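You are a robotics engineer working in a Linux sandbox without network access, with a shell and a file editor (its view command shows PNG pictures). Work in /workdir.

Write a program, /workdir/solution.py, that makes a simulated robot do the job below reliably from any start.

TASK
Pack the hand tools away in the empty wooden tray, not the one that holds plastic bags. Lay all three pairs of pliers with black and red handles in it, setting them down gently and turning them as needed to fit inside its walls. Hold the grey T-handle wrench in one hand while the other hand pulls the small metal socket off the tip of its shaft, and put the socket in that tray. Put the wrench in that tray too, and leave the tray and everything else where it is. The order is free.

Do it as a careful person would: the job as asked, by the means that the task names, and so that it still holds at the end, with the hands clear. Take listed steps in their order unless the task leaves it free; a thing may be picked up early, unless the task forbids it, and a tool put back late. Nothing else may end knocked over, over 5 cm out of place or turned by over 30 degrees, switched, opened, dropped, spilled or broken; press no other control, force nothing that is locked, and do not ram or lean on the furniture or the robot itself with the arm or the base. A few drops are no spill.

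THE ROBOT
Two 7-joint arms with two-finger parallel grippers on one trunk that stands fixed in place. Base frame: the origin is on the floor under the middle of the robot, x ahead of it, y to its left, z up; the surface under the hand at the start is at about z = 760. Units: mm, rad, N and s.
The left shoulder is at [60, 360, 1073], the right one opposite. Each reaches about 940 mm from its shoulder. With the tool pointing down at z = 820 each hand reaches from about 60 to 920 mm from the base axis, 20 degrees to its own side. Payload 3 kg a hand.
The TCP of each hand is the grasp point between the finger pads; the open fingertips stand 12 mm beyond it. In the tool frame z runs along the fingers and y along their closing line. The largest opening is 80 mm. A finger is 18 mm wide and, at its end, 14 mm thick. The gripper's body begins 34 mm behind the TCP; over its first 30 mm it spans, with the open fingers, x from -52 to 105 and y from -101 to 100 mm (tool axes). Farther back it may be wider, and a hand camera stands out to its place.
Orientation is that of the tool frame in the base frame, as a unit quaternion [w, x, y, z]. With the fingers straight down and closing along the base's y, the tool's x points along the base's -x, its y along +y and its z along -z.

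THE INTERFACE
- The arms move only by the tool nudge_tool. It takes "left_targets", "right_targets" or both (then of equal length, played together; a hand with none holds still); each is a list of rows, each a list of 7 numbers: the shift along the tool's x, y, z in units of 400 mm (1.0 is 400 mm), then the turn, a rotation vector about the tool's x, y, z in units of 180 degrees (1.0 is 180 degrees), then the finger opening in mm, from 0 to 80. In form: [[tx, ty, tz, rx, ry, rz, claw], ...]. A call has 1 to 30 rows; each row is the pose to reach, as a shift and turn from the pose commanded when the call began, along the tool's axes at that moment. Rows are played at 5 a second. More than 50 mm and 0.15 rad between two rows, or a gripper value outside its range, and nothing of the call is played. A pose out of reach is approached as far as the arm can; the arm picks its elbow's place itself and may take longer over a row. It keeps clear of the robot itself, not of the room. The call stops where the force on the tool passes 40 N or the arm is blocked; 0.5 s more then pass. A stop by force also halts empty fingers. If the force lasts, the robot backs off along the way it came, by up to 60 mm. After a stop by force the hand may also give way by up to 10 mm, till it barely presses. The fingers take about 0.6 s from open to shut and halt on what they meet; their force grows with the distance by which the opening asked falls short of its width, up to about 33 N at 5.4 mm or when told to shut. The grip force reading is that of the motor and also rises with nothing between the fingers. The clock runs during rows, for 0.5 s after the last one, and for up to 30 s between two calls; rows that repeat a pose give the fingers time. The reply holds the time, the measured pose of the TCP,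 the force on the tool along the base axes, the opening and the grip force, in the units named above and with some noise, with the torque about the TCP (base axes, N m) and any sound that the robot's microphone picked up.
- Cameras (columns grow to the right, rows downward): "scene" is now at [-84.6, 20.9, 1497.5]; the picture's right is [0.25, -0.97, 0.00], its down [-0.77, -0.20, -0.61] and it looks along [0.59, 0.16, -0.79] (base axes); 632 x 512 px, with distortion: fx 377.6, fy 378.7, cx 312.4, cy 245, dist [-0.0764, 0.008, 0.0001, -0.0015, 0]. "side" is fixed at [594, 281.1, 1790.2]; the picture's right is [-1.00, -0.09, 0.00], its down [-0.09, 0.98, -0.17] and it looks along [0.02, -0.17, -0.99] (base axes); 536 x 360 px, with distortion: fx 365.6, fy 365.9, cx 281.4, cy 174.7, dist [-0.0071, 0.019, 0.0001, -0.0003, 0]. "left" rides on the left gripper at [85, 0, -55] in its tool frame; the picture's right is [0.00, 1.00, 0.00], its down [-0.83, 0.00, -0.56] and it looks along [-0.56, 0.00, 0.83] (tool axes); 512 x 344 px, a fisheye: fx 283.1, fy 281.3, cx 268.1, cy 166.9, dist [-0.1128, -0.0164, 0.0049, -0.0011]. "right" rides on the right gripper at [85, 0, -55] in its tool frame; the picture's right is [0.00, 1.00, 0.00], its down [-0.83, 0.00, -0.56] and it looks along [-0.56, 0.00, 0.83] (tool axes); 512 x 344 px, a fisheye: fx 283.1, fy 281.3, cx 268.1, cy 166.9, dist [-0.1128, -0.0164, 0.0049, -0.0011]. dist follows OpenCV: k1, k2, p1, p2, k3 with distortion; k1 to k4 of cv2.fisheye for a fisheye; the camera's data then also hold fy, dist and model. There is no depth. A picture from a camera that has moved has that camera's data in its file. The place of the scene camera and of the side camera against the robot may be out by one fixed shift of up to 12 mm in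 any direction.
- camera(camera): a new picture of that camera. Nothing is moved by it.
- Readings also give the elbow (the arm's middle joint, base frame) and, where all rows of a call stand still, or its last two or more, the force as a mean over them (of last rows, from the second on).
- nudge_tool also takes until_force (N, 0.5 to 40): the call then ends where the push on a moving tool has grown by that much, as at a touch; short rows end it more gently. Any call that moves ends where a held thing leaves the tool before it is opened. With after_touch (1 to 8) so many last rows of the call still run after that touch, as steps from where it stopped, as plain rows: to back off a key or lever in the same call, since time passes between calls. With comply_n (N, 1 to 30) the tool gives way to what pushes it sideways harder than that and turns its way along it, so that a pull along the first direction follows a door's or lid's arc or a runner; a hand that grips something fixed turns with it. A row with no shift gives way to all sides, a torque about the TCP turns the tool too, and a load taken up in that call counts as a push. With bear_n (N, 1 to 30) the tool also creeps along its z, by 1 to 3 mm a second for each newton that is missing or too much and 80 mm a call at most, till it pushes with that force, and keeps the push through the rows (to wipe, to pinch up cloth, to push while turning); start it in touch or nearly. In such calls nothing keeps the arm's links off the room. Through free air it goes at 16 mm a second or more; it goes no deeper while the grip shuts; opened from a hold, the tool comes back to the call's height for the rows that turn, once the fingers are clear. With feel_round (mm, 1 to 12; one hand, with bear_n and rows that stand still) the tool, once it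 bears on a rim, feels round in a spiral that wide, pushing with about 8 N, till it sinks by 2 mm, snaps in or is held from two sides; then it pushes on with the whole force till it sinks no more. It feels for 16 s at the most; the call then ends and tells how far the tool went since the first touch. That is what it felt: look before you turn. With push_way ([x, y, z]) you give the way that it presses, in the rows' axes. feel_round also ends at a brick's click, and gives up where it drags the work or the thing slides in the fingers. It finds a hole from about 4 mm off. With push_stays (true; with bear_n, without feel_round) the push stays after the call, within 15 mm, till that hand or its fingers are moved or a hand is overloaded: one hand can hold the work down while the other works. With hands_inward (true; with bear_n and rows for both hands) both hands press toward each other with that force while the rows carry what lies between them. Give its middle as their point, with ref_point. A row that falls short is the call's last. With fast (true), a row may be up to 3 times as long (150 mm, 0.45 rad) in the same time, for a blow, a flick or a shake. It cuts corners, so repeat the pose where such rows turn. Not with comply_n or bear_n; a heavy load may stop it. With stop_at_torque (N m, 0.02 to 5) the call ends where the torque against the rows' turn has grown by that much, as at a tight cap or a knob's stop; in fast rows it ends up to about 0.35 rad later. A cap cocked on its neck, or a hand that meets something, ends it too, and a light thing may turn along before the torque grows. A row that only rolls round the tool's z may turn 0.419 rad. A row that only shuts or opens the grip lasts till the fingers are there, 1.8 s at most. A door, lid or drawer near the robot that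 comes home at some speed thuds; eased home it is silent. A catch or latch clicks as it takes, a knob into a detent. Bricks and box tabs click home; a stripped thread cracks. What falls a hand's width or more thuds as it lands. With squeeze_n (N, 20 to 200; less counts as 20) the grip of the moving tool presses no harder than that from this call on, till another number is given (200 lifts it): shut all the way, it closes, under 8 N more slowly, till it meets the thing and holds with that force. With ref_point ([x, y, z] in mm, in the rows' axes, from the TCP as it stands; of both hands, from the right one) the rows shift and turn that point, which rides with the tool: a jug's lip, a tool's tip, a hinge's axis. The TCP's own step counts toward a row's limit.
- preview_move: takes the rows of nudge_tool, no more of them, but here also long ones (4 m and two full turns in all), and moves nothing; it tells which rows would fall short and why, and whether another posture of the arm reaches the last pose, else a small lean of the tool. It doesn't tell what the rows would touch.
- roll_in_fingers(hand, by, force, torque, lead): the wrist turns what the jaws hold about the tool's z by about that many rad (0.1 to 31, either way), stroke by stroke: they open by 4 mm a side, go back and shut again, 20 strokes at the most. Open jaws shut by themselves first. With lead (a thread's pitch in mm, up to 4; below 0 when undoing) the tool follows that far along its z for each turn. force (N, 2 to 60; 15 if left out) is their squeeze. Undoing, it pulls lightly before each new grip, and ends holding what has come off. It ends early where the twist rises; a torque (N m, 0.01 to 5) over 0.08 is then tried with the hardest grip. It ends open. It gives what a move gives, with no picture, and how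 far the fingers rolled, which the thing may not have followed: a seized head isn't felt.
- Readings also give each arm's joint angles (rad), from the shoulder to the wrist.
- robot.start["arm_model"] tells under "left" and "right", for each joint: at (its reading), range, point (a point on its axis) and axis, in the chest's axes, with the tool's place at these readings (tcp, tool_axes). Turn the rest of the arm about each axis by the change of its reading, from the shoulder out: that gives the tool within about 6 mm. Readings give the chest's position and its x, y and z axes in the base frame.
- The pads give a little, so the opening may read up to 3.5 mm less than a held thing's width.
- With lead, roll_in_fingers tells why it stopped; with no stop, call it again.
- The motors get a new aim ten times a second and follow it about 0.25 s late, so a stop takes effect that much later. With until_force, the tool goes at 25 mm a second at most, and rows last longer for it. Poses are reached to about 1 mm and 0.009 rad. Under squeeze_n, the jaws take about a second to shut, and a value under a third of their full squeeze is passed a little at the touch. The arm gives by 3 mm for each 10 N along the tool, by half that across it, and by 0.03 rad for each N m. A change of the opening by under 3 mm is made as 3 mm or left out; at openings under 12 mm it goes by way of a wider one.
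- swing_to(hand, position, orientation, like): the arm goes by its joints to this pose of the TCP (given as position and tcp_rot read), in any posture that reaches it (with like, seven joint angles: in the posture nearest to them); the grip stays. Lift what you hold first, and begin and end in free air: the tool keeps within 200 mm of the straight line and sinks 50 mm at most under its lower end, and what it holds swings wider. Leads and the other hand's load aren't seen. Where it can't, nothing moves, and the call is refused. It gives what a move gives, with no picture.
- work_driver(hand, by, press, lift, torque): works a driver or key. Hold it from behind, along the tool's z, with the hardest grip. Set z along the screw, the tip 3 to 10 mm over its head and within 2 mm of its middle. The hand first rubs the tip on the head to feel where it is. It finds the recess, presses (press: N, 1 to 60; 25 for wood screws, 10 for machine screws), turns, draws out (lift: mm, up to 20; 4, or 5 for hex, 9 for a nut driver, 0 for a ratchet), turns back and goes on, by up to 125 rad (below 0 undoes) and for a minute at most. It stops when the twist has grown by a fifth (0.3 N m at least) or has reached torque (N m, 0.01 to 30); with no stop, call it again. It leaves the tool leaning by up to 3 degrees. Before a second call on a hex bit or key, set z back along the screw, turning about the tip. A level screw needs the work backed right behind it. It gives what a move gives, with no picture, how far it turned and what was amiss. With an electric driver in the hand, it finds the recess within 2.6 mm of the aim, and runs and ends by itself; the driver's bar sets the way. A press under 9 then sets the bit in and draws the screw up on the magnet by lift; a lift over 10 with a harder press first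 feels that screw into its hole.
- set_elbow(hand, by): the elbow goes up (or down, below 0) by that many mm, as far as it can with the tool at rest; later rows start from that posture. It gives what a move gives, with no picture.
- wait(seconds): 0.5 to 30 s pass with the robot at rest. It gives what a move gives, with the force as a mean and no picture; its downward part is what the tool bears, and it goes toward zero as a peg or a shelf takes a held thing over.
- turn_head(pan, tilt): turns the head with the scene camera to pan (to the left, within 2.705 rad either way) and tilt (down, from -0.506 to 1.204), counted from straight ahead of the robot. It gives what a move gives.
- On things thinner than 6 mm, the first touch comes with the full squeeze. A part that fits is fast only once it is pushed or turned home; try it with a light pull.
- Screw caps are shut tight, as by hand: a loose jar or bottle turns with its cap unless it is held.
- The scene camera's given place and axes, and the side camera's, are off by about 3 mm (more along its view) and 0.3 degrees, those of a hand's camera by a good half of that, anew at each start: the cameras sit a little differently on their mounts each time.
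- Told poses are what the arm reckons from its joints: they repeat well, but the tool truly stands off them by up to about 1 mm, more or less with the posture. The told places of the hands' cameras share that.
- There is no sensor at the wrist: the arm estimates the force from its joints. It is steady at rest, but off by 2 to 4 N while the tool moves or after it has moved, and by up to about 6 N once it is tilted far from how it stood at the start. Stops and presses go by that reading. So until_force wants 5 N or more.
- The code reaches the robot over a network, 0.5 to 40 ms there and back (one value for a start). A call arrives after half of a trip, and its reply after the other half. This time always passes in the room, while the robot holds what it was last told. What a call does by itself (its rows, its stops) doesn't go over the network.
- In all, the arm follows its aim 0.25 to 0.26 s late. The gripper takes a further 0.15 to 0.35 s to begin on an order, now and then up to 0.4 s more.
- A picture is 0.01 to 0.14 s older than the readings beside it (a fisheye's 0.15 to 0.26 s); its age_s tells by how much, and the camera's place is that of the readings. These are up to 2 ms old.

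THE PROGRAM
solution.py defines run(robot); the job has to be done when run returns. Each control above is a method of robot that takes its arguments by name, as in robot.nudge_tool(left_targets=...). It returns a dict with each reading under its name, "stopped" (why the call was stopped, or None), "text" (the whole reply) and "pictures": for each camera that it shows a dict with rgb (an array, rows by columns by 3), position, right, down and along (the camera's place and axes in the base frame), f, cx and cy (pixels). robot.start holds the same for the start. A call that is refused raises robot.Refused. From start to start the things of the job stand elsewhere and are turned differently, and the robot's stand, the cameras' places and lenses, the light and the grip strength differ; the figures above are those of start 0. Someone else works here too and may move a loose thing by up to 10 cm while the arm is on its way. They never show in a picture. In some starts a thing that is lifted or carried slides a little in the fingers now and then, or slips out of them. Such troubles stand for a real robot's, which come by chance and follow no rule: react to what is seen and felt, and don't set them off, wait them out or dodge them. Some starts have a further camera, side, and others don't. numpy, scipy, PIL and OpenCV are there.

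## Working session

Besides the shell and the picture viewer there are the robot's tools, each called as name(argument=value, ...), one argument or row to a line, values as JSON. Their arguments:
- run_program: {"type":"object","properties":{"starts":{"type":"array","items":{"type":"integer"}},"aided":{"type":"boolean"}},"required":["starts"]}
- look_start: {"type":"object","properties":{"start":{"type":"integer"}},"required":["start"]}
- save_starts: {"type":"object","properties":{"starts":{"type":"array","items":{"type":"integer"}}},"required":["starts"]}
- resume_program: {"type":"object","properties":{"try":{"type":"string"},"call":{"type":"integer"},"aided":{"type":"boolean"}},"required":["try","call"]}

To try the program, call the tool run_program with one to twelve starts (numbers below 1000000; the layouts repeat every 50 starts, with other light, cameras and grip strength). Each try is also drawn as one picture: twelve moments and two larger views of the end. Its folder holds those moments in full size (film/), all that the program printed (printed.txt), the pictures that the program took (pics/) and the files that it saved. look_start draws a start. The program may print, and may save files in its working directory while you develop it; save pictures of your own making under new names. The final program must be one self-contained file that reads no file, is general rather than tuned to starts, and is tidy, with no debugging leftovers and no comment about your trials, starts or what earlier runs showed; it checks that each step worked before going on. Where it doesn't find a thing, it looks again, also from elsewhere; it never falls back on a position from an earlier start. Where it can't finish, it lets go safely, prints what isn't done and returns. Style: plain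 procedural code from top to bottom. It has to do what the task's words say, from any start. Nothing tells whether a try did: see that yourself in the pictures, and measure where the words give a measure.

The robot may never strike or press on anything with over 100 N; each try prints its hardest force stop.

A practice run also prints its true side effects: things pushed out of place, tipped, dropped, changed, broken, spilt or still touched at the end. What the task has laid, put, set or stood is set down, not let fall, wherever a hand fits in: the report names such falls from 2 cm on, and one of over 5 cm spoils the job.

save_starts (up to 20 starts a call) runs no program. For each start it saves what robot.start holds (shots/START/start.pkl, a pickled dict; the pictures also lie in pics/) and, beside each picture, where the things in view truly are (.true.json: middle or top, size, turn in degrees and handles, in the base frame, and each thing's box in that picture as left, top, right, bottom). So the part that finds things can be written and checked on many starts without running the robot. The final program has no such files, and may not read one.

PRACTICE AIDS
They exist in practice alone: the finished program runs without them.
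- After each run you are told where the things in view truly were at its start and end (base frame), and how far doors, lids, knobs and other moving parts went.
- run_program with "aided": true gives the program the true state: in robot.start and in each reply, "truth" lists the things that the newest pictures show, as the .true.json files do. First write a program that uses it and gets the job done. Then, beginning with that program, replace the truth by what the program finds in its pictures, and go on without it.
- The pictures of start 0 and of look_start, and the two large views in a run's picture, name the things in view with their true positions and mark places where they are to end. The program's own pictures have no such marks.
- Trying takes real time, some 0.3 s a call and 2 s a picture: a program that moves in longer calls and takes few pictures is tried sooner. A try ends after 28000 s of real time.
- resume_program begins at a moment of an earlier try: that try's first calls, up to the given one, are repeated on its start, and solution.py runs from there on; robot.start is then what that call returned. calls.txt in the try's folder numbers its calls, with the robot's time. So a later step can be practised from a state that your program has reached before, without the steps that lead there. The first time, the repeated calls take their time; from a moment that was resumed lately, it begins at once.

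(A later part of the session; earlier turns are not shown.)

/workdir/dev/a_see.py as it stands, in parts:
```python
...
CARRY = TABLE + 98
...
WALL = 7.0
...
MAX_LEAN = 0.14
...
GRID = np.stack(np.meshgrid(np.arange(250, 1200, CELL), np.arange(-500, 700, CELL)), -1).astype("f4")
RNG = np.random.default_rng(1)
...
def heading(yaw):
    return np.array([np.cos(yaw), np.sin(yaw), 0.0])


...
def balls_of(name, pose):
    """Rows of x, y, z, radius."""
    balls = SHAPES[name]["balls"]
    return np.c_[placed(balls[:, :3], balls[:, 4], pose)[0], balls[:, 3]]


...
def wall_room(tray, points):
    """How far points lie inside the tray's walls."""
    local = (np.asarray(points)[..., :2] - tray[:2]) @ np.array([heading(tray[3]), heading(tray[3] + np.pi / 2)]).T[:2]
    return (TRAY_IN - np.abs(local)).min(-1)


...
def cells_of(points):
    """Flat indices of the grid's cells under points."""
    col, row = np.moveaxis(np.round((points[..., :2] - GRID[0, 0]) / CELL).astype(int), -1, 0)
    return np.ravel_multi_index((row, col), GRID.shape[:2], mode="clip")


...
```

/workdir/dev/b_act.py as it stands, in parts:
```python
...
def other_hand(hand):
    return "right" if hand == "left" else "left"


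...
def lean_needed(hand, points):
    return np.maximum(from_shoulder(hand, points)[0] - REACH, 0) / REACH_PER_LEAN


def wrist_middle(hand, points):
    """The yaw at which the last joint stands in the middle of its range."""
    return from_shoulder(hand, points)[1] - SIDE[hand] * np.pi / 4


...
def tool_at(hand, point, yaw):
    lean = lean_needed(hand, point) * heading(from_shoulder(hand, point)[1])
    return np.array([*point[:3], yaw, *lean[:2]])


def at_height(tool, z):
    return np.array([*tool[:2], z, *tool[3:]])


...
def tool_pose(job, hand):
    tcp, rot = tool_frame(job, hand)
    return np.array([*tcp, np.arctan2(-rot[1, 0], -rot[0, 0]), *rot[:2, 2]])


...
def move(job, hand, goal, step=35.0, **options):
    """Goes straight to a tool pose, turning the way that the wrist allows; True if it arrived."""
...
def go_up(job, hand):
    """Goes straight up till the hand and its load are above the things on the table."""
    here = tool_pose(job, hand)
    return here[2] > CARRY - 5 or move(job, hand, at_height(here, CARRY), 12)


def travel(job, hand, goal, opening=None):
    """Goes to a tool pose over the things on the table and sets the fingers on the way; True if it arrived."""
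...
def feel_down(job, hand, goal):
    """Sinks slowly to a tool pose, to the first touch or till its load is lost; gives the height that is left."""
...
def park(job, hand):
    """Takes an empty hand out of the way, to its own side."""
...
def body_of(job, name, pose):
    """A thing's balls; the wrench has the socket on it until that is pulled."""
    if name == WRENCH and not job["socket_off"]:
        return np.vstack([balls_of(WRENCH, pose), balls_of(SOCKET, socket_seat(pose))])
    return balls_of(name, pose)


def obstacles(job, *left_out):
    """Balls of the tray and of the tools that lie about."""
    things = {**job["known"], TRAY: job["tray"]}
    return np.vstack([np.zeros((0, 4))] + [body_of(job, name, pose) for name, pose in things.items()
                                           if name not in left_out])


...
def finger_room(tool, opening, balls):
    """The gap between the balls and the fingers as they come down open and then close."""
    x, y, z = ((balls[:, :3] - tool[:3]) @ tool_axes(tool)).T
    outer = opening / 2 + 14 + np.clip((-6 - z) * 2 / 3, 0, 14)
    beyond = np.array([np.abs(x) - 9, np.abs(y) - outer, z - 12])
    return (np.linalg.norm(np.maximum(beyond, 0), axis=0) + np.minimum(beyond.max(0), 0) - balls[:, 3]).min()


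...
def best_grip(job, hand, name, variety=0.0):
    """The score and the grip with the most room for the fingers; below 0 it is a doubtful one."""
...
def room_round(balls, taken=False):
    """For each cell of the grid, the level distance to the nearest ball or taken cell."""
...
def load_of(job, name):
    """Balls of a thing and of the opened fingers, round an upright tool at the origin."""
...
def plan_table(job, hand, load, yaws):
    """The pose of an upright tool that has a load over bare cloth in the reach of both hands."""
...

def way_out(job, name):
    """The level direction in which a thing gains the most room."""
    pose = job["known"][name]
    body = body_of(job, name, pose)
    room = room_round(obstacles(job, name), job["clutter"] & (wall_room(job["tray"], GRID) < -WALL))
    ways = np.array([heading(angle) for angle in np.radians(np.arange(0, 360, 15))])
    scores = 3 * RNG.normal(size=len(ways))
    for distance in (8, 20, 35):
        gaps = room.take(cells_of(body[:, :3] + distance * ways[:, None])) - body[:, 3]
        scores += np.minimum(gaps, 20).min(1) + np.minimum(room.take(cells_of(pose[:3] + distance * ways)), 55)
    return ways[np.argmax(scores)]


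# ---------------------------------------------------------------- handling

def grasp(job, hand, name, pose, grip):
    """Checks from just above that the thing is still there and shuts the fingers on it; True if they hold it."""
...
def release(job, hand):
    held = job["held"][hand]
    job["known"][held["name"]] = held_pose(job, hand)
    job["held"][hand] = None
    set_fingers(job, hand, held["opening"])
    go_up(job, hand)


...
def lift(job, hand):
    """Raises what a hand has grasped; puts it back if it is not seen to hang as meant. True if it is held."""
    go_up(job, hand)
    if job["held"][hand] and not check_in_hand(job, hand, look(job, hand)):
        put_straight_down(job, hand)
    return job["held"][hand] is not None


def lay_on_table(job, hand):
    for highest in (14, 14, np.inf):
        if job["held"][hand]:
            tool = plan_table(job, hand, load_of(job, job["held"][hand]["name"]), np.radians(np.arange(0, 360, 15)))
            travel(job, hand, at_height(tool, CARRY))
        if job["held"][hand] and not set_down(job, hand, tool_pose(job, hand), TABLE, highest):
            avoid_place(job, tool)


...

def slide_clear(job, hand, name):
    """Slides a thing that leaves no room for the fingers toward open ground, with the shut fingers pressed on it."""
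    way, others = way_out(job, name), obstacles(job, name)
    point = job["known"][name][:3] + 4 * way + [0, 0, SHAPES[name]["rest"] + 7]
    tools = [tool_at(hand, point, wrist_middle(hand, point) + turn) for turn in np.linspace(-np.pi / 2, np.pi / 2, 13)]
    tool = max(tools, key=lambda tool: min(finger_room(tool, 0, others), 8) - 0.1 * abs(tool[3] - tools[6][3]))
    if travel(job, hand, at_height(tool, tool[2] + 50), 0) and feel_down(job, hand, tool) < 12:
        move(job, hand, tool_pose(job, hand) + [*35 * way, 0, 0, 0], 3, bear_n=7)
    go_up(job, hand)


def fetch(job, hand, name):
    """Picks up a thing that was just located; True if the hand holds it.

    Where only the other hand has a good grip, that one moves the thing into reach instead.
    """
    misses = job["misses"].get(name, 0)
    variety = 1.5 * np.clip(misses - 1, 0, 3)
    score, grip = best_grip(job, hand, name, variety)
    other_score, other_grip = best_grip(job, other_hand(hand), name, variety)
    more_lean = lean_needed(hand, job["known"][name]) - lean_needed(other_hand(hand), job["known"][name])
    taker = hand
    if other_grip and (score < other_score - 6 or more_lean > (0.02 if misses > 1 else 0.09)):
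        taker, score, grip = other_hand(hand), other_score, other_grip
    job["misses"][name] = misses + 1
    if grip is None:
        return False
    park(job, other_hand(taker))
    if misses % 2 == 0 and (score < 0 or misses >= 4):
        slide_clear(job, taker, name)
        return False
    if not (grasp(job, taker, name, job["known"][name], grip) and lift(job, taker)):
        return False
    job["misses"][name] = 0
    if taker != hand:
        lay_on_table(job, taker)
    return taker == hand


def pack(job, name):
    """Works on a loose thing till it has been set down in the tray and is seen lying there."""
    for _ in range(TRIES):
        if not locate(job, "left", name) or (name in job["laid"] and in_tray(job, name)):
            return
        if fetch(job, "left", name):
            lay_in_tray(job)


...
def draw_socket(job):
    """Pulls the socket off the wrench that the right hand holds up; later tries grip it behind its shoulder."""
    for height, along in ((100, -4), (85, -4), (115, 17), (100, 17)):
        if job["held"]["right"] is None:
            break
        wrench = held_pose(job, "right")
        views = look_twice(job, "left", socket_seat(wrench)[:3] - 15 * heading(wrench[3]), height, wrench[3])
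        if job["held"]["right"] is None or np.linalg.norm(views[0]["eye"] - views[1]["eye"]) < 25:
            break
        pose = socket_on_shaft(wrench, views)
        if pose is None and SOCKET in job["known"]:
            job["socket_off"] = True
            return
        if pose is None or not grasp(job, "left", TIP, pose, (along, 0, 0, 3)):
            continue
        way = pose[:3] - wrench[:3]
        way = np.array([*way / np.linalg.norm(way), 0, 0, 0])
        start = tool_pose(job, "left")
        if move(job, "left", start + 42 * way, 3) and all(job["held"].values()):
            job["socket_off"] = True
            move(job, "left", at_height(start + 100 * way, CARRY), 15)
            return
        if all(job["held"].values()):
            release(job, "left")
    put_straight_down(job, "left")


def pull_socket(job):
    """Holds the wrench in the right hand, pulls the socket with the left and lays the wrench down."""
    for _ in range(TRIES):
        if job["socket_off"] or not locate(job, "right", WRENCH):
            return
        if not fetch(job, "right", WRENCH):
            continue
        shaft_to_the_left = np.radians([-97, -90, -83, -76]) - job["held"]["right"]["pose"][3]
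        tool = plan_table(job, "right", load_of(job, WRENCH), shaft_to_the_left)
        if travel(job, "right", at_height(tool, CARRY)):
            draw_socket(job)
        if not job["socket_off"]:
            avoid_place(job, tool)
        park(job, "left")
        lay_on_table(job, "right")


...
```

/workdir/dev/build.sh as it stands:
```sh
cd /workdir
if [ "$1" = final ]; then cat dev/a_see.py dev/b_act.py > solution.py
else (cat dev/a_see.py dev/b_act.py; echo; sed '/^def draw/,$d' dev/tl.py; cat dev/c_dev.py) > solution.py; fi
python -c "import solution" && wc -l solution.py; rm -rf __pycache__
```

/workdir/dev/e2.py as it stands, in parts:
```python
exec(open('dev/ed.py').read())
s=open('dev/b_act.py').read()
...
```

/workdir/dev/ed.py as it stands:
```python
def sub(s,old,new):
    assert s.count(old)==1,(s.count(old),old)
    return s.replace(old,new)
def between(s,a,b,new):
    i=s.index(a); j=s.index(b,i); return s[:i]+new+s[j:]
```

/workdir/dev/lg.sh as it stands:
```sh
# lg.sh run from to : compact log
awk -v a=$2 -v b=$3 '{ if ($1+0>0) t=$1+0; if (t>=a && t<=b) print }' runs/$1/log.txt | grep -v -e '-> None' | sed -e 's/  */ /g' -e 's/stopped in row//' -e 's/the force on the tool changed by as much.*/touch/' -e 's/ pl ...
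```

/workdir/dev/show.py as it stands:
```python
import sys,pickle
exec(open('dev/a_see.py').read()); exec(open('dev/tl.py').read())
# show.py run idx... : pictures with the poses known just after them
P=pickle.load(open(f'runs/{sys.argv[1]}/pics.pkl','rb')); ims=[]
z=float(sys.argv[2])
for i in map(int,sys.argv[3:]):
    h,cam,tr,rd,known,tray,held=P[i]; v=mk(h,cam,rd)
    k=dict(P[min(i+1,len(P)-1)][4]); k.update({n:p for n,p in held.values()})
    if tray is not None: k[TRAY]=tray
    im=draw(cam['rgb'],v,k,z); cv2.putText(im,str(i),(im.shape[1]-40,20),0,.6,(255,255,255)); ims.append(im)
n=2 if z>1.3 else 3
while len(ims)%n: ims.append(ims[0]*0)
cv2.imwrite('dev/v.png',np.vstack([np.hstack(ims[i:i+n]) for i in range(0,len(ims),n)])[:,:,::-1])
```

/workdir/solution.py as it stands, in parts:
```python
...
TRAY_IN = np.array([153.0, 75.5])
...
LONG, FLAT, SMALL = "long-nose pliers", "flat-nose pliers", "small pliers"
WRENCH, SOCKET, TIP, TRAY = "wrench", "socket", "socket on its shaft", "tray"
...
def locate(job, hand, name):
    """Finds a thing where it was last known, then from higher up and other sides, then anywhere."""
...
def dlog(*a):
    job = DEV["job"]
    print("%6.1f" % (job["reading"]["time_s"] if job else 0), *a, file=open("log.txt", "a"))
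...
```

```bash
cd /workdir; cat > dev/e3.py <<'E'
exec(open('dev/ed.py').read())
s=open('dev/b_act.py').read()
s=between(s,'def way_out','# ---------------------------------------------------------------- handling','''def way_out(job, hand, name):
    """The level direction in which a thing gains the most room and comes into the hand's reach."""
    pose = job["known"][name]
    body = body_of(job, name, pose)
    room = room_round(obstacles(job, name), job["clutter"] & (wall_room(job["tray"], GRID) < -WALL))
    ways = np.array([heading(angle) for angle in np.radians(np.arange(0, 360, 15))])
    scores = 3 * RNG.normal(size=len(ways))
    for distance in (8, 20, 35):
        gaps = (room.take(cells_of(body[:, :3] + distance * ways[:, None])) - body[:, 3]).min(1)
        centres = pose[:3] + distance * ways
        scores += np.minimum(np.minimum(gaps, 20), 10 * gaps) + np.minimum(room.take(cells_of(centres)), 55)
        scores -= 250 * lean_needed(hand, centres)
    return ways[np.argmax(scores)]


''')
s=between(s,'def slide_clear','def pack','''def slide_clear(job, hand, name):
    """Slides a thing that is hard to grip toward open ground, with the shut fingers pressed on it."""
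    pose, way, others = job["known"][name], way_out(job, hand, name), obstacles(job, name)
    balls = balls_of(name, pose)
    too_far = np.maximum(lean_needed(hand, balls) - MAX_LEAN, 0)
    ball = balls[np.argmin(np.linalg.norm(balls[:, :3] - pose[:3], axis=1) + 1000 * too_far)]
    point = ball[:3] + 4 * way + [0, 0, ball[3] + 7]
    turns = np.radians([0, 15, -15, 30, -30, 45, -45, 60, -60, 75, -75, 90])
    tool = max((tool_at(hand, point, wrist_middle(hand, point) + turn) for turn in turns),
               key=lambda tool: min(finger_room(tool, 0, others), 8))
    if travel(job, hand, at_height(tool, tool[2] + 50), 0) and feel_down(job, hand, tool) < 12:
        move(job, hand, tool_pose(job, hand) + [*35 * way, 0, 0, 0], 3, bear_n=7)
    go_up(job, hand)


def fetch(job, hand, name):
    """Picks up a thing that was just located; True if the hand holds it.

    Where only the other hand has a good grip, that one moves the thing into reach instead.
    Where neither has one, or grips keep failing, the thing is slid clear for the next try.
    """
    misses = job["misses"].get(name, 0)
    job["misses"][name] = misses + 1
    variety = 1.5 * np.clip(misses - 1, 0, 3)
    score, grip = best_grip(job, hand, name, variety)
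    other_score, other_grip = best_grip(job, other_hand(hand), name, variety)
    more_lean = lean_needed(hand, job["known"][name]) - lean_needed(other_hand(hand), job["known"][name])
    taker = hand
    if score < other_score - 6 or (more_lean > (0.02 if misses > 1 else 0.09) and (other_grip or not grip)):
        taker, score, grip = other_hand(hand), other_score, other_grip
    park(job, other_hand(taker))
    if score < -15 or (misses % 2 == 0 and (score < 0 or misses >= 4)):
        slide_clear(job, taker, name)
        return False
    if not (grasp(job, taker, name, job["known"][name], grip) and lift(job, taker)):
        return False
    job["misses"][name] = 0
    if taker != hand:
        lay_on_table(job, taker)
    return taker == hand


''')
s=sub(s,'''        if move(job, "left", start + 42 * way, 3) and all(job["held"].values()):
            job["socket_off"] = True
            move(job, "left", at_height(start + 100 * way, CARRY), 15)
            return
        if all(job["held"].values()):
            release(job, "left")
''','''        for _ in range(3):
            if all(job["held"].values()) and move(job, "left", start + 42 * way, 3) and all(job["held"].values()):
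                job["socket_off"] = True
                move(job, "left", at_height(start + 100 * way, CARRY), 15)
                return
        if all(job["held"].values()):
            release(job, "left")
''')
s=sub(s,'''def lay_on_table(job, hand):
    for highest in (14, 14, np.inf):
        if job["held"][hand]:
            tool = plan_table(job, hand, load_of(job, job["held"][hand]["name"]), np.radians(np.arange(0, 360, 15)))
''','''def lay_on_table(job, hand, degrees=range(0, 360, 15)):
    """Lays what a hand holds on bare cloth, with the hand at one of these yaws."""
    for highest in (14, 14, np.inf):
        if job["held"][hand]:
            tool = plan_table(job, hand, load_of(job, job["held"][hand]["name"]), np.radians(degrees))
''')
s=sub(s,'''        shaft_to_the_left = np.radians([-97, -90, -83, -76]) - job["held"]["right"]["pose"][3]
''','''        turn = job["held"]["right"]["pose"][3]
        camera_over_shaft = np.cos(turn) > 0
        if camera_over_shaft:
            lay_on_table(job, "right", range(-45, 30, 15))
            continue
        shaft_to_the_left = np.radians([-97, -90, -83, -76]) - turn
''')
open('dev/b_act.py','w').write(s)
E
python dev/e3.py; sh dev/build.sh; grep -n "for_pulling" dev/b_act.py
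```

```text
1289 solution.py
317:    for_pulling = name == WRENCH and not job["socket_off"]
318:    for x, y, turn, rise, preference in SHAPES[name]["grips"][:1 if for_pulling else None]:
325:                score = (9 + preference - 2 * (bool(flip) != for_pulling) + variety * RNG.normal()
```

```bash
cd /workdir; cat > dev/x_scramble.py <<'E'

# ======== practice only: put things into awkward places to exercise the recovery
SCR = set()
_pull_socket2, _pack2, _way_out2 = pull_socket, pack, way_out
def pull_socket(job):
    if "w" not in SCR:
        SCR.add("w")
        if locate(job, "left", WRENCH):
            park(job, "right")
            if grasp(job, "left", WRENCH, job["known"][WRENCH], (-1, 0, 0, 1.5)) and lift(job, "left"):
                lay_on_table(job, "left", [60, 75, 90])
        dlog("> SCRAMBLED wrench")
    _pull_socket2(job)
def pack(job, name):
    global way_out
    _pack2(job, name)
    if name in (SOCKET, SMALL, WRENCH) and name not in SCR:
        SCR.add(name)
        for k in range(2):
            t, p = job["tray"], job["known"][name]
            a, b = heading(t[3]), heading(t[3] + np.pi / 2)
            body = balls_of(name, p); loc = np.c_[(body[:, :3] - t[:3]) @ a, (body[:, :3] - t[:3]) @ b]
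            s = np.sign(loc.mean(0)); free = TRAY_IN - (loc * s + body[:, 3:]).max(0) - (5 if name == SOCKET else 2)
            d = np.minimum(np.maximum(free, 0), 35) * s * [name == SOCKET, 1]
            if np.linalg.norm(d) < 4: break
            way_out = lambda *_: (a * d[0] + b * d[1]) / 35
            slide_clear(job, "left", name); way_out = _way_out2
            locate(job, "left", name)
        job["laid"].discard(name); dlog("> SCRAMBLED", name)
        _pack2(job, name)
E
cat dev/x_scramble.py >> solution.py
```

```text
(no output)
```

run_program(
  starts=[29,30,31,32],
  aided=true,
)

```text
start 29: the program ran to its end; ended at 563 s after 320 calls; force stops 0; side effects: none; picture: runs/018_start29/film.png
truly, at the start (base frame, mm): long-nose pliers middle [694.0, -90.0, 782.0], turned -5.0 degrees; large wooden tray top [723.0, 221.0, 764.0], turned -97.0 degrees; flat-nose pliers middle [695.0, -79.0, 767.0], turned 0.0 degrees; small end pliers middle [657.0, -124.0, 767.0], turned 11.0 degrees; t-handle wrench middle [611.0, -17.0, 772.0], turned -80.0 degrees; large wooden tray middle [723.0, 221.0, 785.0], turned -97.0 degrees; neck volume shaft middle [366.0, -207.0, 815.0], turned to 0.0 degrees (shut 0.0, open 300.0); bridge volume shaft middle [363.0, -168.0, 813.0], turned to 0.0 degrees (shut 0.0, open 300.0); buffing pad middle [460.0, 230.0, 775.0], turned -80.0 degrees; pickup switch middle [346.0, -234.0, 821.0], turned to -0.0 degrees (shut -20.0, open 20.0); electric guitar middle [435.0, -507.0, 812.0], turned -118.0 degrees; neck tone shaft middle [324.0, -209.0, 815.0], turned to 0.0 degrees (shut 0.0, open 300.0); bridge tone shaft middle [322.0, -167.0, 813.0], turned to 0.0 degrees (shut 0.0, open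 300.0); nut socket middle [501.0, -38.0, 769.0], turned -80.0 degrees; small end pliers handle middle [648.0, -112.0, 767.0], turned to 0.0 degrees (shut 0.0, open 32.0); fretboard balm tin lid middle [460.0, 120.0, 780.0], turned -90.0 degrees
truly, at the end (base frame, mm): long-nose pliers middle [762.0, 199.0, 771.0], turned 33.0 degrees; large wooden tray top [723.0, 221.0, 764.0], turned -97.0 degrees; flat-nose pliers middle [817.0, 202.0, 771.0], turned -113.0 degrees; small end pliers middle [694.0, 259.0, 771.0], turned -159.0 degrees; t-handle wrench middle [696.0, 225.0, 774.0], turned 98.0 degrees; large wooden tray middle [723.0, 221.0, 785.0], turned -97.0 degrees; parts box lid middle [360.0, -620.0, 805.0], turned to -0.0 degrees (shut 0.0, open 170.0); parts box clip middle [316.0, -579.0, 782.0], turned to -0.0 degrees (shut 0.0, open 80.0); parts box middle [358.0, -618.0, 773.0], turned -133.0 degrees; electric guitar middle [435.0, -507.0, 812.0], turned -118.0 degrees; pickup switch middle [346.0, -234.0, 821.0], turned to -0.0 degrees (shut -20.0, open 20.0); neck volume shaft middle [366.0, -207.0, 815.0], turned to 0.0 degrees (shut 0.0, open 300.0); neck tone shaft middle [324.0, -209.0, 815.0], turned to 0.0 degrees (shut 0.0, open 300.0); wax tin lid middle [340.0, 220.0, 780.0], turned -90.0 degrees; buffing pad middle [460.0, 230.0, 775.0], turned -80.0 degrees; wax tin middle [340.0, 220.0, 771.0], turned -90.0 degrees
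truly, parts that move: neck volume shaft turns from 0 (shut) to 300 (open) degrees: 0 at the start, 0 to 0 on the way, 0 at the end; bridge volume shaft turns from 0 (shut) to 300 (open) degrees: 0 at the start, 0 to 0 on the way, 0 at the end; pickup switch turns from -20 (shut) to 20 (open) degrees: -0 at the start, -0 to -0 on the way, -0 at the end; neck tone shaft turns from 0 (shut) to 300 (open) degrees: 0 at the start, 0 to 0 on the way, 0 at the end; bridge tone shaft turns from 0 (shut) to 300 (open) degrees: 0 at the start, 0 to 0 on the way, 0 at the end; small end pliers handle turns from 0 (shut) to 32 (open) degrees: 0 at the start, 0 to 0.3 on the way, 0 at the end; long-nose pliers handle turns from 0 (shut) to 32 (open) degrees: -0 at the start, -0 to -0 on the way, 0 at the end; flat-nose pliers handle turns from 0 (shut) to 32 (open) degrees: 0 at the start, 0 to 0.1 on the way, 0.1 at the end
All tools are in the tray.

start 30: the program ran to its end; ended at 676 s after 389 calls; force stops 0; side effects: none; picture: runs/018_start30/film.png
truly, at the start (base frame, mm): long-nose pliers middle [694.0, -40.0, 782.0], turned -5.0 degrees; large wooden tray top [640.0, 344.0, 764.0], turned 1.0 degrees; flat-nose pliers middle [695.0, -29.0, 767.0], turned 0.0 degrees; small end pliers middle [657.0, -74.0, 767.0], turned 11.0 degrees; t-handle wrench middle [611.0, 33.0, 772.0], turned -80.0 degrees; large wooden tray middle [640.0, 344.0, 785.0], turned 1.0 degrees; buffing pad middle [460.0, 280.0, 775.0], turned -80.0 degrees; wax tin lid middle [340.0, 270.0, 780.0], turned -90.0 degrees; wax tin middle [340.0, 270.0, 771.0], turned -90.0 degrees; fretboard balm tin lid middle [460.0, 170.0, 780.0], turned -90.0 degrees; fretboard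 balm tin middle [460.0, 170.0, 771.0], turned -90.0 degrees; waxing pad middle [330.0, 170.0, 775.0], turned -80.0 degrees; small end pliers handle middle [648.0, -62.0, 767.0], turned to 0.0 degrees (shut 0.0, open 32.0); long-nose pliers handle middle [677.0, -13.0, 782.0], turned to -0.0 degrees (shut 0.0, open 32.0); bridge volume shaft middle [363.0, -118.0, 813.0], turned to 0.0 degrees (shut 0.0, open 300.0); neck volume shaft middle [366.0, -157.0, 815.0], turned to 0.0 degrees (shut 0.0, open 300.0)
truly, at the end (base frame, mm): long-nose pliers middle [643.0, 245.0, 771.0], turned 164.0 degrees; large wooden tray top [640.0, 343.0, 764.0], turned 1.0 degrees; flat-nose pliers middle [600.0, 328.0, 771.0], turned -82.0 degrees; small end pliers middle [672.0, 386.0, 771.0], turned -120.0 degrees; t-handle wrench middle [644.0, 393.0, 774.0], turned -1.0 degrees; large wooden tray middle [640.0, 343.0, 785.0], turned 1.0 degrees; parts box lid middle [360.0, -570.0, 805.0], turned to -0.0 degrees (shut 0.0, open 170.0); parts box clip middle [316.0, -529.0, 782.0], turned to -0.0 degrees (shut 0.0, open 80.0); parts box middle [358.0, -568.0, 773.0], turned -133.0 degrees; wax tin lid middle [340.0, 270.0, 780.0], turned -90.0 degrees; buffing pad middle [460.0, 280.0, 775.0], turned -80.0 degrees; wax tin middle [340.0, 270.0, 771.0], turned -90.0 degrees; electric guitar middle [435.0, -457.0, 812.0], turned -118.0 degrees; foam neck rest middle [482.0, -720.0, 786.0], turned -86.0 degrees; pickup switch middle [346.0, -184.0, 821.0], turned to -0.0 degrees (shut -20.0, open 20.0); flat-nose pliers handle middle [618.0, 347.0, 771.0], turned to 0.0 degrees (shut 0.0, open 32.0)
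truly, parts that move: small end pliers handle turns from 0 (shut) to 32 (open) degrees: 0 at the start, 0 to 4.2 on the way, 0 at the end; long-nose pliers handle turns from 0 (shut) to 32 (open) degrees: -0 at the start, -0 to -0 on the way, 0 at the end; bridge volume shaft turns from 0 (shut) to 300 (open) degrees: 0 at the start, 0 to 0 on the way, 0 at the end; neck volume shaft turns from 0 (shut) to 300 (open) degrees: 0 at the start, 0 to 0 on the way, 0 at the end; pickup switch turns from -20 (shut) to 20 (open) degrees: -0 at the start, -0 to -0 on the way, -0 at the end; flat-nose pliers handle turns from 0 (shut) to 32 (open) degrees: 0 at the start, 0 to 0 on the way, 0 at the end; parts box lid turns from 0 (shut) to 170 (open) degrees: -0 at the start, -0 to -0 on the way, -0 at the end; parts box clip turns from 0 (shut) to 80 (open) degrees: -0 at the start, -0 to -0 on the way, -0 at the end
All tools are in the tray.

start 31: the program ran to its end; ended at 526 s after 315 calls; force stops 0; side effects: none; picture: runs/018_start31/film.png
truly, at the start (base frame, mm): long-nose pliers middle [644.0, -90.0, 782.0], turned -5.0 degrees; large wooden tray top [633.0, 262.0, 764.0], turned 20.0 degrees; flat-nose pliers middle [645.0, -79.0, 767.0], turned 0.0 degrees; small end pliers middle [607.0, -124.0, 767.0], turned 11.0 degrees; t-handle wrench middle [561.0, -17.0, 772.0], turned -80.0 degrees; large wooden tray middle [633.0, 262.0, 785.0], turned 20.0 degrees; empty plastic bag middle [703.0, -167.0, 764.0], its own corners [[737.0, -63.0, 766.0], [613.0, -224.0, 766.0], [676.0, -270.0, 760.0], [795.0, -118.0, 769.0]], 91% lying open; small end pliers handle middle [598.0, -112.0, 767.0], turned to 0.0 degrees (shut 0.0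, open 32.0); long-nose pliers handle middle [627.0, -63.0, 782.0], turned to -0.0 degrees (shut 0.0, open 32.0); drill direction switch middle [747.0, -479.0, 928.0], slid to -4.0 (shut -4.0, open 4.0); bottle cap middle [861.0, -399.0, 864.0], turned -90.0 degrees; rag middle [705.0, -309.0, 769.0], its own corners [[725.0, -337.0, 774.0], [653.0, -274.0, 773.0], [719.0, -368.0, 782.0], [770.0, -289.0, 761.0]], 40% lying open; drill clutch ring middle [801.0, -482.0, 958.0], turned to 0.0 degrees (shut 0.0, open 180.0); flat-nose pliers handle middle [628.0, -59.0, 767.0], turned to 0.0 degrees (shut 0.0, open 32.0); cordless drill middle [742.0, -483.0, 889.0], turned 91.0 degrees; buffing pad middle [410.0, 230.0, 775.0], turned -80.0 degrees
truly, at the end (base frame, mm): long-nose pliers middle [633.0, 274.0, 771.0], turned -70.0 degrees; large wooden tray top [632.0, 260.0, 764.0], turned 20.0 degrees; flat-nose pliers middle [587.0, 363.0, 771.0], turned -146.0 degrees; small end pliers middle [577.0, 243.0, 771.0], turned -59.0 degrees; t-handle wrench middle [629.0, 255.0, 782.0], turned -160.0 degrees; large wooden tray middle [632.0, 260.0, 785.0], turned 20.0 degrees; parts box lid middle [310.0, -620.0, 805.0], turned to -0.0 degrees (shut 0.0, open 170.0); parts box clip middle [266.0, -579.0, 782.0], turned to -0.0 degrees (shut 0.0, open 80.0); electric guitar middle [385.0, -507.0, 812.0], turned -118.0 degrees; parts box middle [308.0, -617.0, 773.0], turned -133.0 degrees; pickup switch middle [296.0, -234.0, 821.0], turned to -0.0 degrees (shut -20.0, open 20.0); neck volume shaft middle [316.0, -207.0, 815.0], turned to 0.0 degrees (shut 0.0, open 300.0); buffing pad middle [410.0, 230.0, 775.0], turned -80.0 degrees; neck tone shaft middle [274.0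, -209.0, 815.0], turned to 0.0 degrees (shut 0.0, open 300.0); flat-nose pliers handle middle [611.0, 356.0, 771.0], turned to 0.0 degrees (shut 0.0, open 32.0); wax tin lid middle [290.0, 220.0, 780.0], turned -90.0 degrees
truly, parts that move: small end pliers handle turns from 0 (shut) to 32 (open) degrees: 0 at the start, 0 to 0 on the way, -0 at the end; long-nose pliers handle turns from 0 (shut) to 32 (open) degrees: -0 at the start, -0 to -0 on the way, 0 at the end; drill direction switch slides from -4 (shut) to 4 (open) mm: -4 at the start, -4 to -4 on the way, -4 at the end; drill clutch ring turns from 0 (shut) to 180 (open) degrees: 0 at the start, 0 to 0 on the way, 0 at the end; flat-nose pliers handle turns from 0 (shut) to 32 (open) degrees: 0 at the start, 0 to 0 on the way, 0 at the end; neck volume shaft turns from 0 (shut) to 300 (open) degrees: 0 at the start, 0 to 0 on the way, 0 at the end; bridge volume shaft turns from 0 (shut) to 300 (open) degrees: 0 at the start, 0 to 0 on the way, 0 at the end; parts box lid turns from 0 (shut) to 170 (open) degrees: -0 at the start, -0 to -0 on the way, -0 at the end
All tools are in the tray.

start 32: the program ran to its end; ended at 538 s after 317 calls; force stops 0; side effects: none; picture: runs/018_start32/film.png
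truly, at the start (base frame, mm): long-nose pliers middle [694.0, -90.0, 782.0], turned -5.0 degrees; large wooden tray top [752.0, 286.0, 764.0], turned 30.0 degrees; flat-nose pliers middle [695.0, -79.0, 767.0], turned 0.0 degrees; small end pliers middle [657.0, -124.0, 767.0], turned 11.0 degrees; t-handle wrench middle [611.0, -17.0, 772.0], turned -80.0 degrees; large wooden tray middle [752.0, 286.0, 785.0], turned 30.0 degrees; buffing pad middle [460.0, 230.0, 775.0], turned -80.0 degrees; fretboard balm tin lid middle [460.0, 120.0, 780.0], turned -90.0 degrees; fretboard balm tin middle [460.0, 120.0, 771.0], turned -90.0 degrees; wax tin lid middle [340.0, 220.0, 780.0], turned -90.0 degrees; wax tin middle [340.0, 220.0, 771.0], turned -90.0 degrees; waxing pad middle [330.0, 120.0, 775.0], turned -80.0 degrees; guitar pick middle [384.0, 22.0, 761.0], turned -10.0 degrees; long-nose pliers handle middle [677.0, -63.0, 782.0], turned to -0.0 degrees (shut 0.0, open 32.0); small end pliers handle middle [648.0, -112.0, 767.0], turned to 0.0 degrees (shut 0.0, open 32.0); nut socket middle [501.0, -38.0, 769.0], turned -80.0 degrees
truly, at the end (base frame, mm): long-nose pliers middle [714.0, 357.0, 771.0], turned 15.0 degrees; large wooden tray top [752.0, 286.0, 764.0], turned 30.0 degrees; flat-nose pliers middle [807.0, 294.0, 771.0], turned -53.0 degrees; small end pliers middle [719.0, 282.0, 771.0], turned 89.0 degrees; t-handle wrench middle [770.0, 251.0, 774.0], turned -149.0 degrees; large wooden tray middle [752.0, 286.0, 785.0], turned 30.0 degrees; parts box lid middle [360.0, -620.0, 805.0], turned to -0.0 degrees (shut 0.0, open 170.0); parts box clip middle [316.0, -579.0, 782.0], turned to -0.0 degrees (shut 0.0, open 80.0); parts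 box middle [358.0, -618.0, 773.0], turned -133.0 degrees; electric guitar middle [435.0, -507.0, 812.0], turned -118.0 degrees; pickup switch middle [346.0, -234.0, 821.0], turned to -0.0 degrees (shut -20.0, open 20.0); neck volume shaft middle [366.0, -207.0, 815.0], turned to 0.0 degrees (shut 0.0, open 300.0); neck tone shaft middle [324.0, -209.0, 815.0], turned to 0.0 degrees (shut 0.0, open 300.0); wax tin lid middle [340.0, 220.0, 780.0], turned -90.0 degrees; buffing pad middle [460.0, 230.0, 775.0], turned -80.0 degrees; wax tin middle [340.0, 220.0, 771.0], turned -90.0 degrees
truly, parts that move: long-nose pliers handle turns from 0 (shut) to 32 (open) degrees: -0 at the start, -0 to -0 on the way, 0 at the end; small end pliers handle turns from 0 (shut) to 32 (open) degrees: 0 at the start, 0 to 0 on the way, 0 at the end; flat-nose pliers handle turns from 0 (shut) to 32 (open) degrees: 0 at the start, 0 to 0 on the way, -0 at the end; bridge volume shaft turns from 0 (shut) to 300 (open) degrees: 0 at the start, 0 to 0 on the way, 0 at the end; neck volume shaft turns from 0 (shut) to 300 (open) degrees: 0 at the start, 0 to 0 on the way, 0 at the end; pickup switch turns from -20 (shut) to 20 (open) degrees: -0 at the start, -0 to -0 on the way, -0 at the end; bridge tone shaft turns from 0 (shut) to 300 (open) degrees: 0 at the start, 0 to 0 on the way, 0 at the end; parts box lid turns from 0 (shut) to 170 (open) degrees: -0 at the start, -0 to -0 on the way, -0 at the end
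All tools are in the tray.
```

```bash
cd /workdir; python dev/summ.py 'runs/018_*'; for r in 29 30 31 32; do echo "== $r"; sh dev/lg.sh 018_start$r 0 900 | awk '/SCRAMBLED/{p=1} /> pack|> pull_socket|not_in/{ if (p) print $0 } p && /SCRAMBLED|slide_clear|> grasp|grasp -> False|draw_socket/' | sed -e 's/\[.*\]//' -e 's/> //' | tr '\n' ';' | cut -c1-1500; echo; done
```

```text
018_start29 down T0 T-0 T-0 T-0 t-1 t1 t1 T5 T0 T-1 T2 | short 1 miss 1 trayF 0 surv 1 slip 0 tb 0 | room 7/771 6/771 14/771 7/773 8/775 tip [-1.1 -1.1 5.2]
018_start30 down T0 T0 T-0 T0 t-1 t2 t2 T7 T0 T-1 T3 | short 0 miss 4 trayF 0 surv 1 slip 0 tb 0 | room -3/771 12/771 6/771 19/773 12/775 tip [-0.5 2.8 5.7]
018_start31 down T-0 T0 T0 T-0 t2 t3 t1 T5 T0 T-0 T7 | short 2 miss 0 trayF 0 surv 1 slip 0 tb 0 | room 27/771 10/771 -3/771 1/772 21/783 tip [0.2 0.5 2.7]
018_start32 down T0 T0 T0 T0 t1 t1 t2 T4 T1 T1 T-2 | short 0 miss 1 trayF 0 surv 1 slip 0 tb 0 | room 17/771 -3/771 8/771 21/773 23/775 tip [-0.4 1.6 3.1]
== 29
 162.3 SCRAMBLED small; 162.3 pack small; 165.7 grasp left small  (2 0 0 7.50); 207.7 grasp left wrench  (-1 0 0 1.50); 236.1 SCRAMBLED wrench; 236.1 pull_socket ; 246.1 grasp right wrench  (-1 0 0 1.50); 275.8 grasp right wrench  (-1 0 3.14 1.50); 295.5 draw_socket ; 300.1 grasp left socket on its shaft  (-4 0 0 3); 347.4 pack socket; 352.1 slide_clear left socket; 371.3 slide_clear left socket; 389.4 SCRAMBLED socket; 389.4 pack socket; 392.6 slide_clear left socket; 410.5 grasp left socket  (-4 0 0 6.50); 449.6 pack wrench; 454.3 grasp left wrench  (-1 0 0 1.50); 490.9 SCRAMBLED wrench; 490.9 pack wrench; 494.8 grasp left wrench  (-1 0 0 1.50); 503.0 grasp -False; 511.4 grasp left wrench  (-1 0 0 1.50); 549.3 not_in_tray ; 558.7 not_in_tray -();

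== 30
 165.4 SCRAMBLED small; 165.4 pack small; 168.9 slide_clear left small; 187.1 grasp left small  (2 0 0 7.50); 198.9 grasp -False; 206.1 grasp left small  (2 0 0 7.50); 218.2 grasp -False; 225.5 grasp left small  (2 0 -0.30 7.50); 238.0 grasp -False; 245.8 slide_clear left small; 264.0 grasp left small  (2 0 0 7.50); 305.3 grasp left wrench  (-1 0 0 1.50); 332.5 SCRAMBLED wrench; 332.5 pull_socket ; 342.6 grasp right wrench  (-1 0 0 1.50); 372.6 grasp right wrench  (-1 0 3.14 1.50); 391.8 draw_socket ; 396.3 grasp left socket on its shaft  (-4 0 0 3); 443.9 pack socket; 446.7 slide_clear left socket; 464.4 slide_clear left socket; 482.7 slide_clear left socket; 500.9 SCRAMBLED socket; 500.9 pack socket; 504.5 grasp left socket  (-4 0 0 6.50); 508.9 grasp -False; 513.5 grasp left socket  (-4 0 0 6.50); 544.1 slide_clear left socket; 564.9 pack wrench; 568.5 grasp left wrench  (-1 0 0 1.50); 609.1 slide_clear left wrench; 626.5 SCRAMBLED wrench; 626.5 pack wrench; 630.2 grasp left wrench  (-1 0 0 1.50); 662.5 not_in_tray ; 671.8 not_in_tray -();

== 31
 158.0 SCRAMBLED small; 158.0 pack small; 161.8 grasp left small  (2 0 0 7.50); 196.3 grasp left wrench  (-1 0 0 1.50); 222.4 SCRAMBLED wrench; 222.4 pull_socket ; 232.4 grasp right wrench  (-1 0 0 1.50); 261.8 grasp right wrench  (-1 0 3.14 1.50); 281.1 draw_socket ; 285.3 grasp left socket on its shaft  (-4 0 0 3); 332.2 pack socket; 335.8 slide_clear left socket; 354.4 slide_clear left socket; 371.0 SCRAMBLED socket; 371.0 pack socket; 374.6 grasp left socket  (-4 0 0 6.50); 410.7 pack wrench; 414.7 grasp left wrench  (-1 0 0 1.50); 446.3 slide_clear left wrench; 464.2 slide_clear left wrench; 480.5 SCRAMBLED wrench; 480.5 pack wrench; 484.3 grasp left wrench  (28.50 24 1.57 1.50); 513.1 not_in_tray ; 522.5 not_in_tray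 -();

== 32
 157.7 SCRAMBLED small; 157.7 pack small; 161.1 grasp left small  (2 0 0 7.50); 199.5 grasp left wrench  (-1 0 0 1.50); 225.8 SCRAMBLED wrench; 225.8 pull_socket ; 235.7 grasp right wrench  (-1 0 0 1.50); 264.2 grasp right wrench  (-1 0 3.14 1.50); 285.0 draw_socket ; 290.1 grasp left socket on its shaft  (-4 0 0 3); 337.1 pack socket; 344.2 slide_clear left socket; 361.2 slide_clear left socket; 379.5 SCRAMBLED socket; 379.5 pack socket; 383.2 grasp left socket  (-4 0 0 6.50); 390.4 grasp -False; 397.9 grasp left socket  (-4 0 0 6.50); 438.3 pack wrench; 442.8 grasp left wrench  (-1 0 0 1.50); 473.8 slide_clear left wrench; 491.1 SCRAMBLED wrench; 491.1 pack wrench; 494.9 grasp left wrench  (-1 0 0 1.50); 525.1 not_in_tray ; 534.7 not_in_tray -();
```

```bash
cd /workdir; sh dev/lg.sh 018_start30 165 265 | grep -v -e 'long-n 0' -e 'flat-n 0' | cut -c1-140; echo ...; sh dev/lg.sh 018_start30 424 565 | grep -v -e 'long-n 0' -e 'flat-n 0' -e 'small 0' -e 'wrench 0'| cut -c1-140
```

```text
 165.4 find [27, 28] missing [] 
 small 0.83 [685 306 771.4|256 0 0 0] err [2.1 -1.8 0.4] y1 p0 r0 o0
 165.4 > SCRAMBLED small
 165.4 > pack small
 168.9 find [29, 30] missing [] 
 small 0.88 [684 306 771.4|255 0 0 0] err [1.3 -1.7 0.4] y-0 p0 r0 o0
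 168.9 > slide_clear left small
 168.9 way_out left small -> [-0.5 0.9 0. ]
 178.6 feel_down left [682 310 785.8|-50 0 -0] -> 1.00
 181.7 pull [667 339 786.4|-50 0 -0] [1.1, -1.9, 7.2] [-0.2, -1.0, 0.3] 0.0 80.0
 187.1 find [31, 32] missing [] 
 small 0.90 [666 338 771.4|254 0 0 2] err [0.8 -1.2 0.4] y0 p0 r0 o-1 
 187.1 > grasp left small [666 338 771.4|254 0 0 2] (2 0 0 7.50)
 193.3 fit small [33] 0.92 [666 338 771.4|254 0 0 2] -> [664 337 771.4|253 0 0 2] err [-0.9 -2.3 0.4] y-0 p0 r0 o-1
 198.9 nudge left [664 335 790.7|-106 -0 0] F [0.6, 1.0, 2.5] gap 30.4 0.1  4 (left hand): touch
 198.9 feel_down left [663 335 778.9|253 0 -0] -> 11.80
 198.9 grasp -> False
 206.1 find [34, 35] missing [] 
 small 0.89 [666 337 771.4|254 0 0 2] err [1.1 -1.7 0.4] y0 p0 r0 o-1 
 206.1 > grasp left small [666 337 771.4|254 0 0 2] (2 0 0 7.50)
 212.2 fit small [36] 0.93 [666 337 771.4|254 0 0 2] -> [664 337 771.4|254 0 0 3] err [-0.8 -2.3 0.4] y0 p0 r0 o-0
 218.2 nudge left [665 334 790.7|-106 -0 -0] F [2.2, 1.7, 3.0] gap 29.8 0.0  5 (left hand): touch
 218.2 feel_down left [664 335 778.9|254 0 -0] -> 11.80
 218.2 grasp -> False
 225.5 find [37, 38] missing [] 
 small 0.89 [666 337 771.4|253 0 0 2] err [0.9 -2.3 0.4] y-0 p0 r0 o-1 
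 225.5 > grasp left small [666 337 771.4|253 0 0 2] (2 0 -0.30 7.50)
 232.3 fit small [39] 0.91 [666 337 771.4|253 0 0 2] -> [664 337 771.4|253 0 0 2] err [-1.4 -1.6 0.4] y-0 p0 r0 o-1
 238.0 nudge left [664 336 788.9|-124 -0 -0] F [0.3, 0.8, 1.2] gap 33.0 0.0  4 (left hand): touch
 238.0 feel_down left [663 335 778.9|236 0 -0] -> 10.00
 238.0 grasp -> False
 245.8 find [40, 41] missing [] 
 small 0.88 [666 337 771.4|254 0 0 2] err [1.2 -1.8 0.4] y0 p0 r0 o-1 
 245.8 > slide_clear left small
 245.8 way_out left small -> [0. 1. 0.]
 255.5 feel_down left [666 341 785.8|-47 0 -0] -> 0.70
 258.6 pull [667 376 786.2|-47 -0 -0] [-1.5, -1.7, 8.4] [-0.2, -0.3, -0.4] 0.0 80.0
 264.0 find [42, 43] missing [] 
 small 0.89 [666 375 771.4|252 0 0 4] err [1.2 -0.4 0.4] y0 p0 r0 o-0 
 264.0 > grasp left small [666 375 771.4|252 0 0 4] (2 0 0 7.50)
...
 429.1 > lay_in_tray 
 429.1 plan_tray socket -> [678 312 0.0|376 0 -0] cpu 0.8
 433.7 tray_still_there (view) -> True
 440.6 nudge left [678 312 781.9|16 0 -0] F [-1.1, 3.7, 1.2] gap 15.4 31.8  7 (left hand): touch
 440.6 feel_down left [678 312 772.3|376 0 -0] -> 9.60
 441.8 nudge left [678 312 781.7|16 0 -0] F [-0.4, 3.1, 0.5] gap 28.5 0.0 
 443.9 > pack socket
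 446.7 find [65, 66] missing [] 
 socket 0.50 [629 127 768.3|25 0 0 0] err [-54.9 -186.2 -3.7] y9 p0 r0 o0
 446.7 > slide_clear left socket
 446.7 way_out left socket -> [ 0.5 -0.9 0. ]
 456.5 feel_down left [627 121 783.6|-38 0 -0] -> 1.50
 459.6 pull [644 92 785.0|-38 -0 0] [-1.5, 4.1, 6.2] [0.3, 1.5, 0.4] 0.0 33.9
 464.4 find [67, 68] missing [] 
 socket 0.60 [681 314 772.3|16 0 0 0] err [-3.2 1.1 0.3] y-0 p0 r0 o0
 464.4 > slide_clear left socket
 474.0 nudge left [677 309 792.5|-50 -0 -0] F [-2.8, 1.2, 4.1] gap 0.0 25.2  8 (left hand): touch
 474.0 feel_down left [677 309 787.6|-50 0 -0] -> 4.90
 477.3 pull [687 274 790.4|-50 -0 -0] [-2.3, 3.0, 5.3] [-1.0, -0.1, 0.7] 0.0 33.9
 482.7 find [69, 70] missing [] 
 socket 0.61 [687 294 772.3|200 0 0 0] err [-1.0 -3.1 -0.7] y4 p0 r0 o0
 482.7 > slide_clear left socket
 492.4 nudge left [683 288 792.4|-52 -0 0] F [-0.1, 1.2, 0.2] gap 0.0 22.4  8 (left hand): touch
 492.4 feel_down left [683 288 787.6|-52 0 -0] -> 4.80
 495.5 pull [687 254 790.7|-52 -0 -0] [-1.5, 7.3, 7.8] [0.9, 1.0, 0.1] 0.0 33.9
 500.9 find [71, 72] missing [] 
 socket 0.70 [687 292 772.3|13 0 0 0] err [-2.5 2.9 -0.7] y177 p0 r0 o0
 500.9 > SCRAMBLED socket
 500.9 > pack socket
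 504.5 find [73, 74] missing [] 
 socket 0.67 [647 97 768.3|14 0 0 0] err [-41.9 -191.5 -4.7] y178 p0 r0 o0
 504.5 > grasp left socket [647 97 768.3|14 0 0 0] (-4 0 0 6.50)
 508.9 fit socket [75] 0.49 [647 97 768.3|14 0 0 0] -> [640 93 768.3|13 0 0 0] err [-49.1 -195.8 -4.7] y177 p0 r0 o0
 508.9 grasp -> False
 513.5 find [76, 77] missing [] 
 socket 0.65 [684 289 772.3|21 0 0 0] err [-4.8 0.0 -0.7] y-175 p0 r0 o0
 513.5 > grasp left socket [684 289 772.3|21 0 0 0] (-4 0 0 6.50)
 517.9 fit socket [78] 0.71 [684 289 772.3|21 0 0 0] -> [690 288 772.3|20 0 0 0] err [0.9 -1.1 -0.7] y-176 p0 r0 o0
 524.7 feel_down left [686 286 778.8|20 0 -0] -> 0.00
 526.0 nudge left [686 287 778.8|21 -0 0] F [-1.1, 0.7, 0.2] gap 15.7 32.1 
 526.0 grasp -> True
 528.2 > lay_in_tray 
 528.2 plan_tray socket -> [674 292 0.0|391 0 -0] cpu 0.9
 530.3 tray_still_there (view) -> True
 537.4 feel_down left [674 292 775.8|391 0 -0] -> 3.10
 538.7 nudge left [674 292 777.0|30 0 -0] F [0.2, 0.5, 0.3] gap 28.8 0.1 
 544.1 find [81, 82] missing [] 
 socket 0.68 [647 97 768.3|18 0 0 0] err [-28.6 -197.6 -4.7] y168 p0 r0 o0
 544.1 > slide_clear left socket
 544.1 way_out left socket -> [-0.5 0.9 0. ]
 555.3 feel_down left [650 102 783.6|-99 0 -0] -> 1.30
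 558.5 pull [634 130 784.4|-99 1 -0] [1.3, -1.6, 8.0] [0.2, 0.5, -0.5] 0.0 33.9
 564.9 find [83, 84] missing [] 
 socket 0.67 [674 294 772.3|32 0 0 0] err [-2.0 -0.5 -0.7] y-178 p0 r0 o0
 564.9 > pack wrench
```

```bash
cd /workdir; python dev/show.py 018_start30 1.6 31 33 65 66
```

```text
(no output)
```

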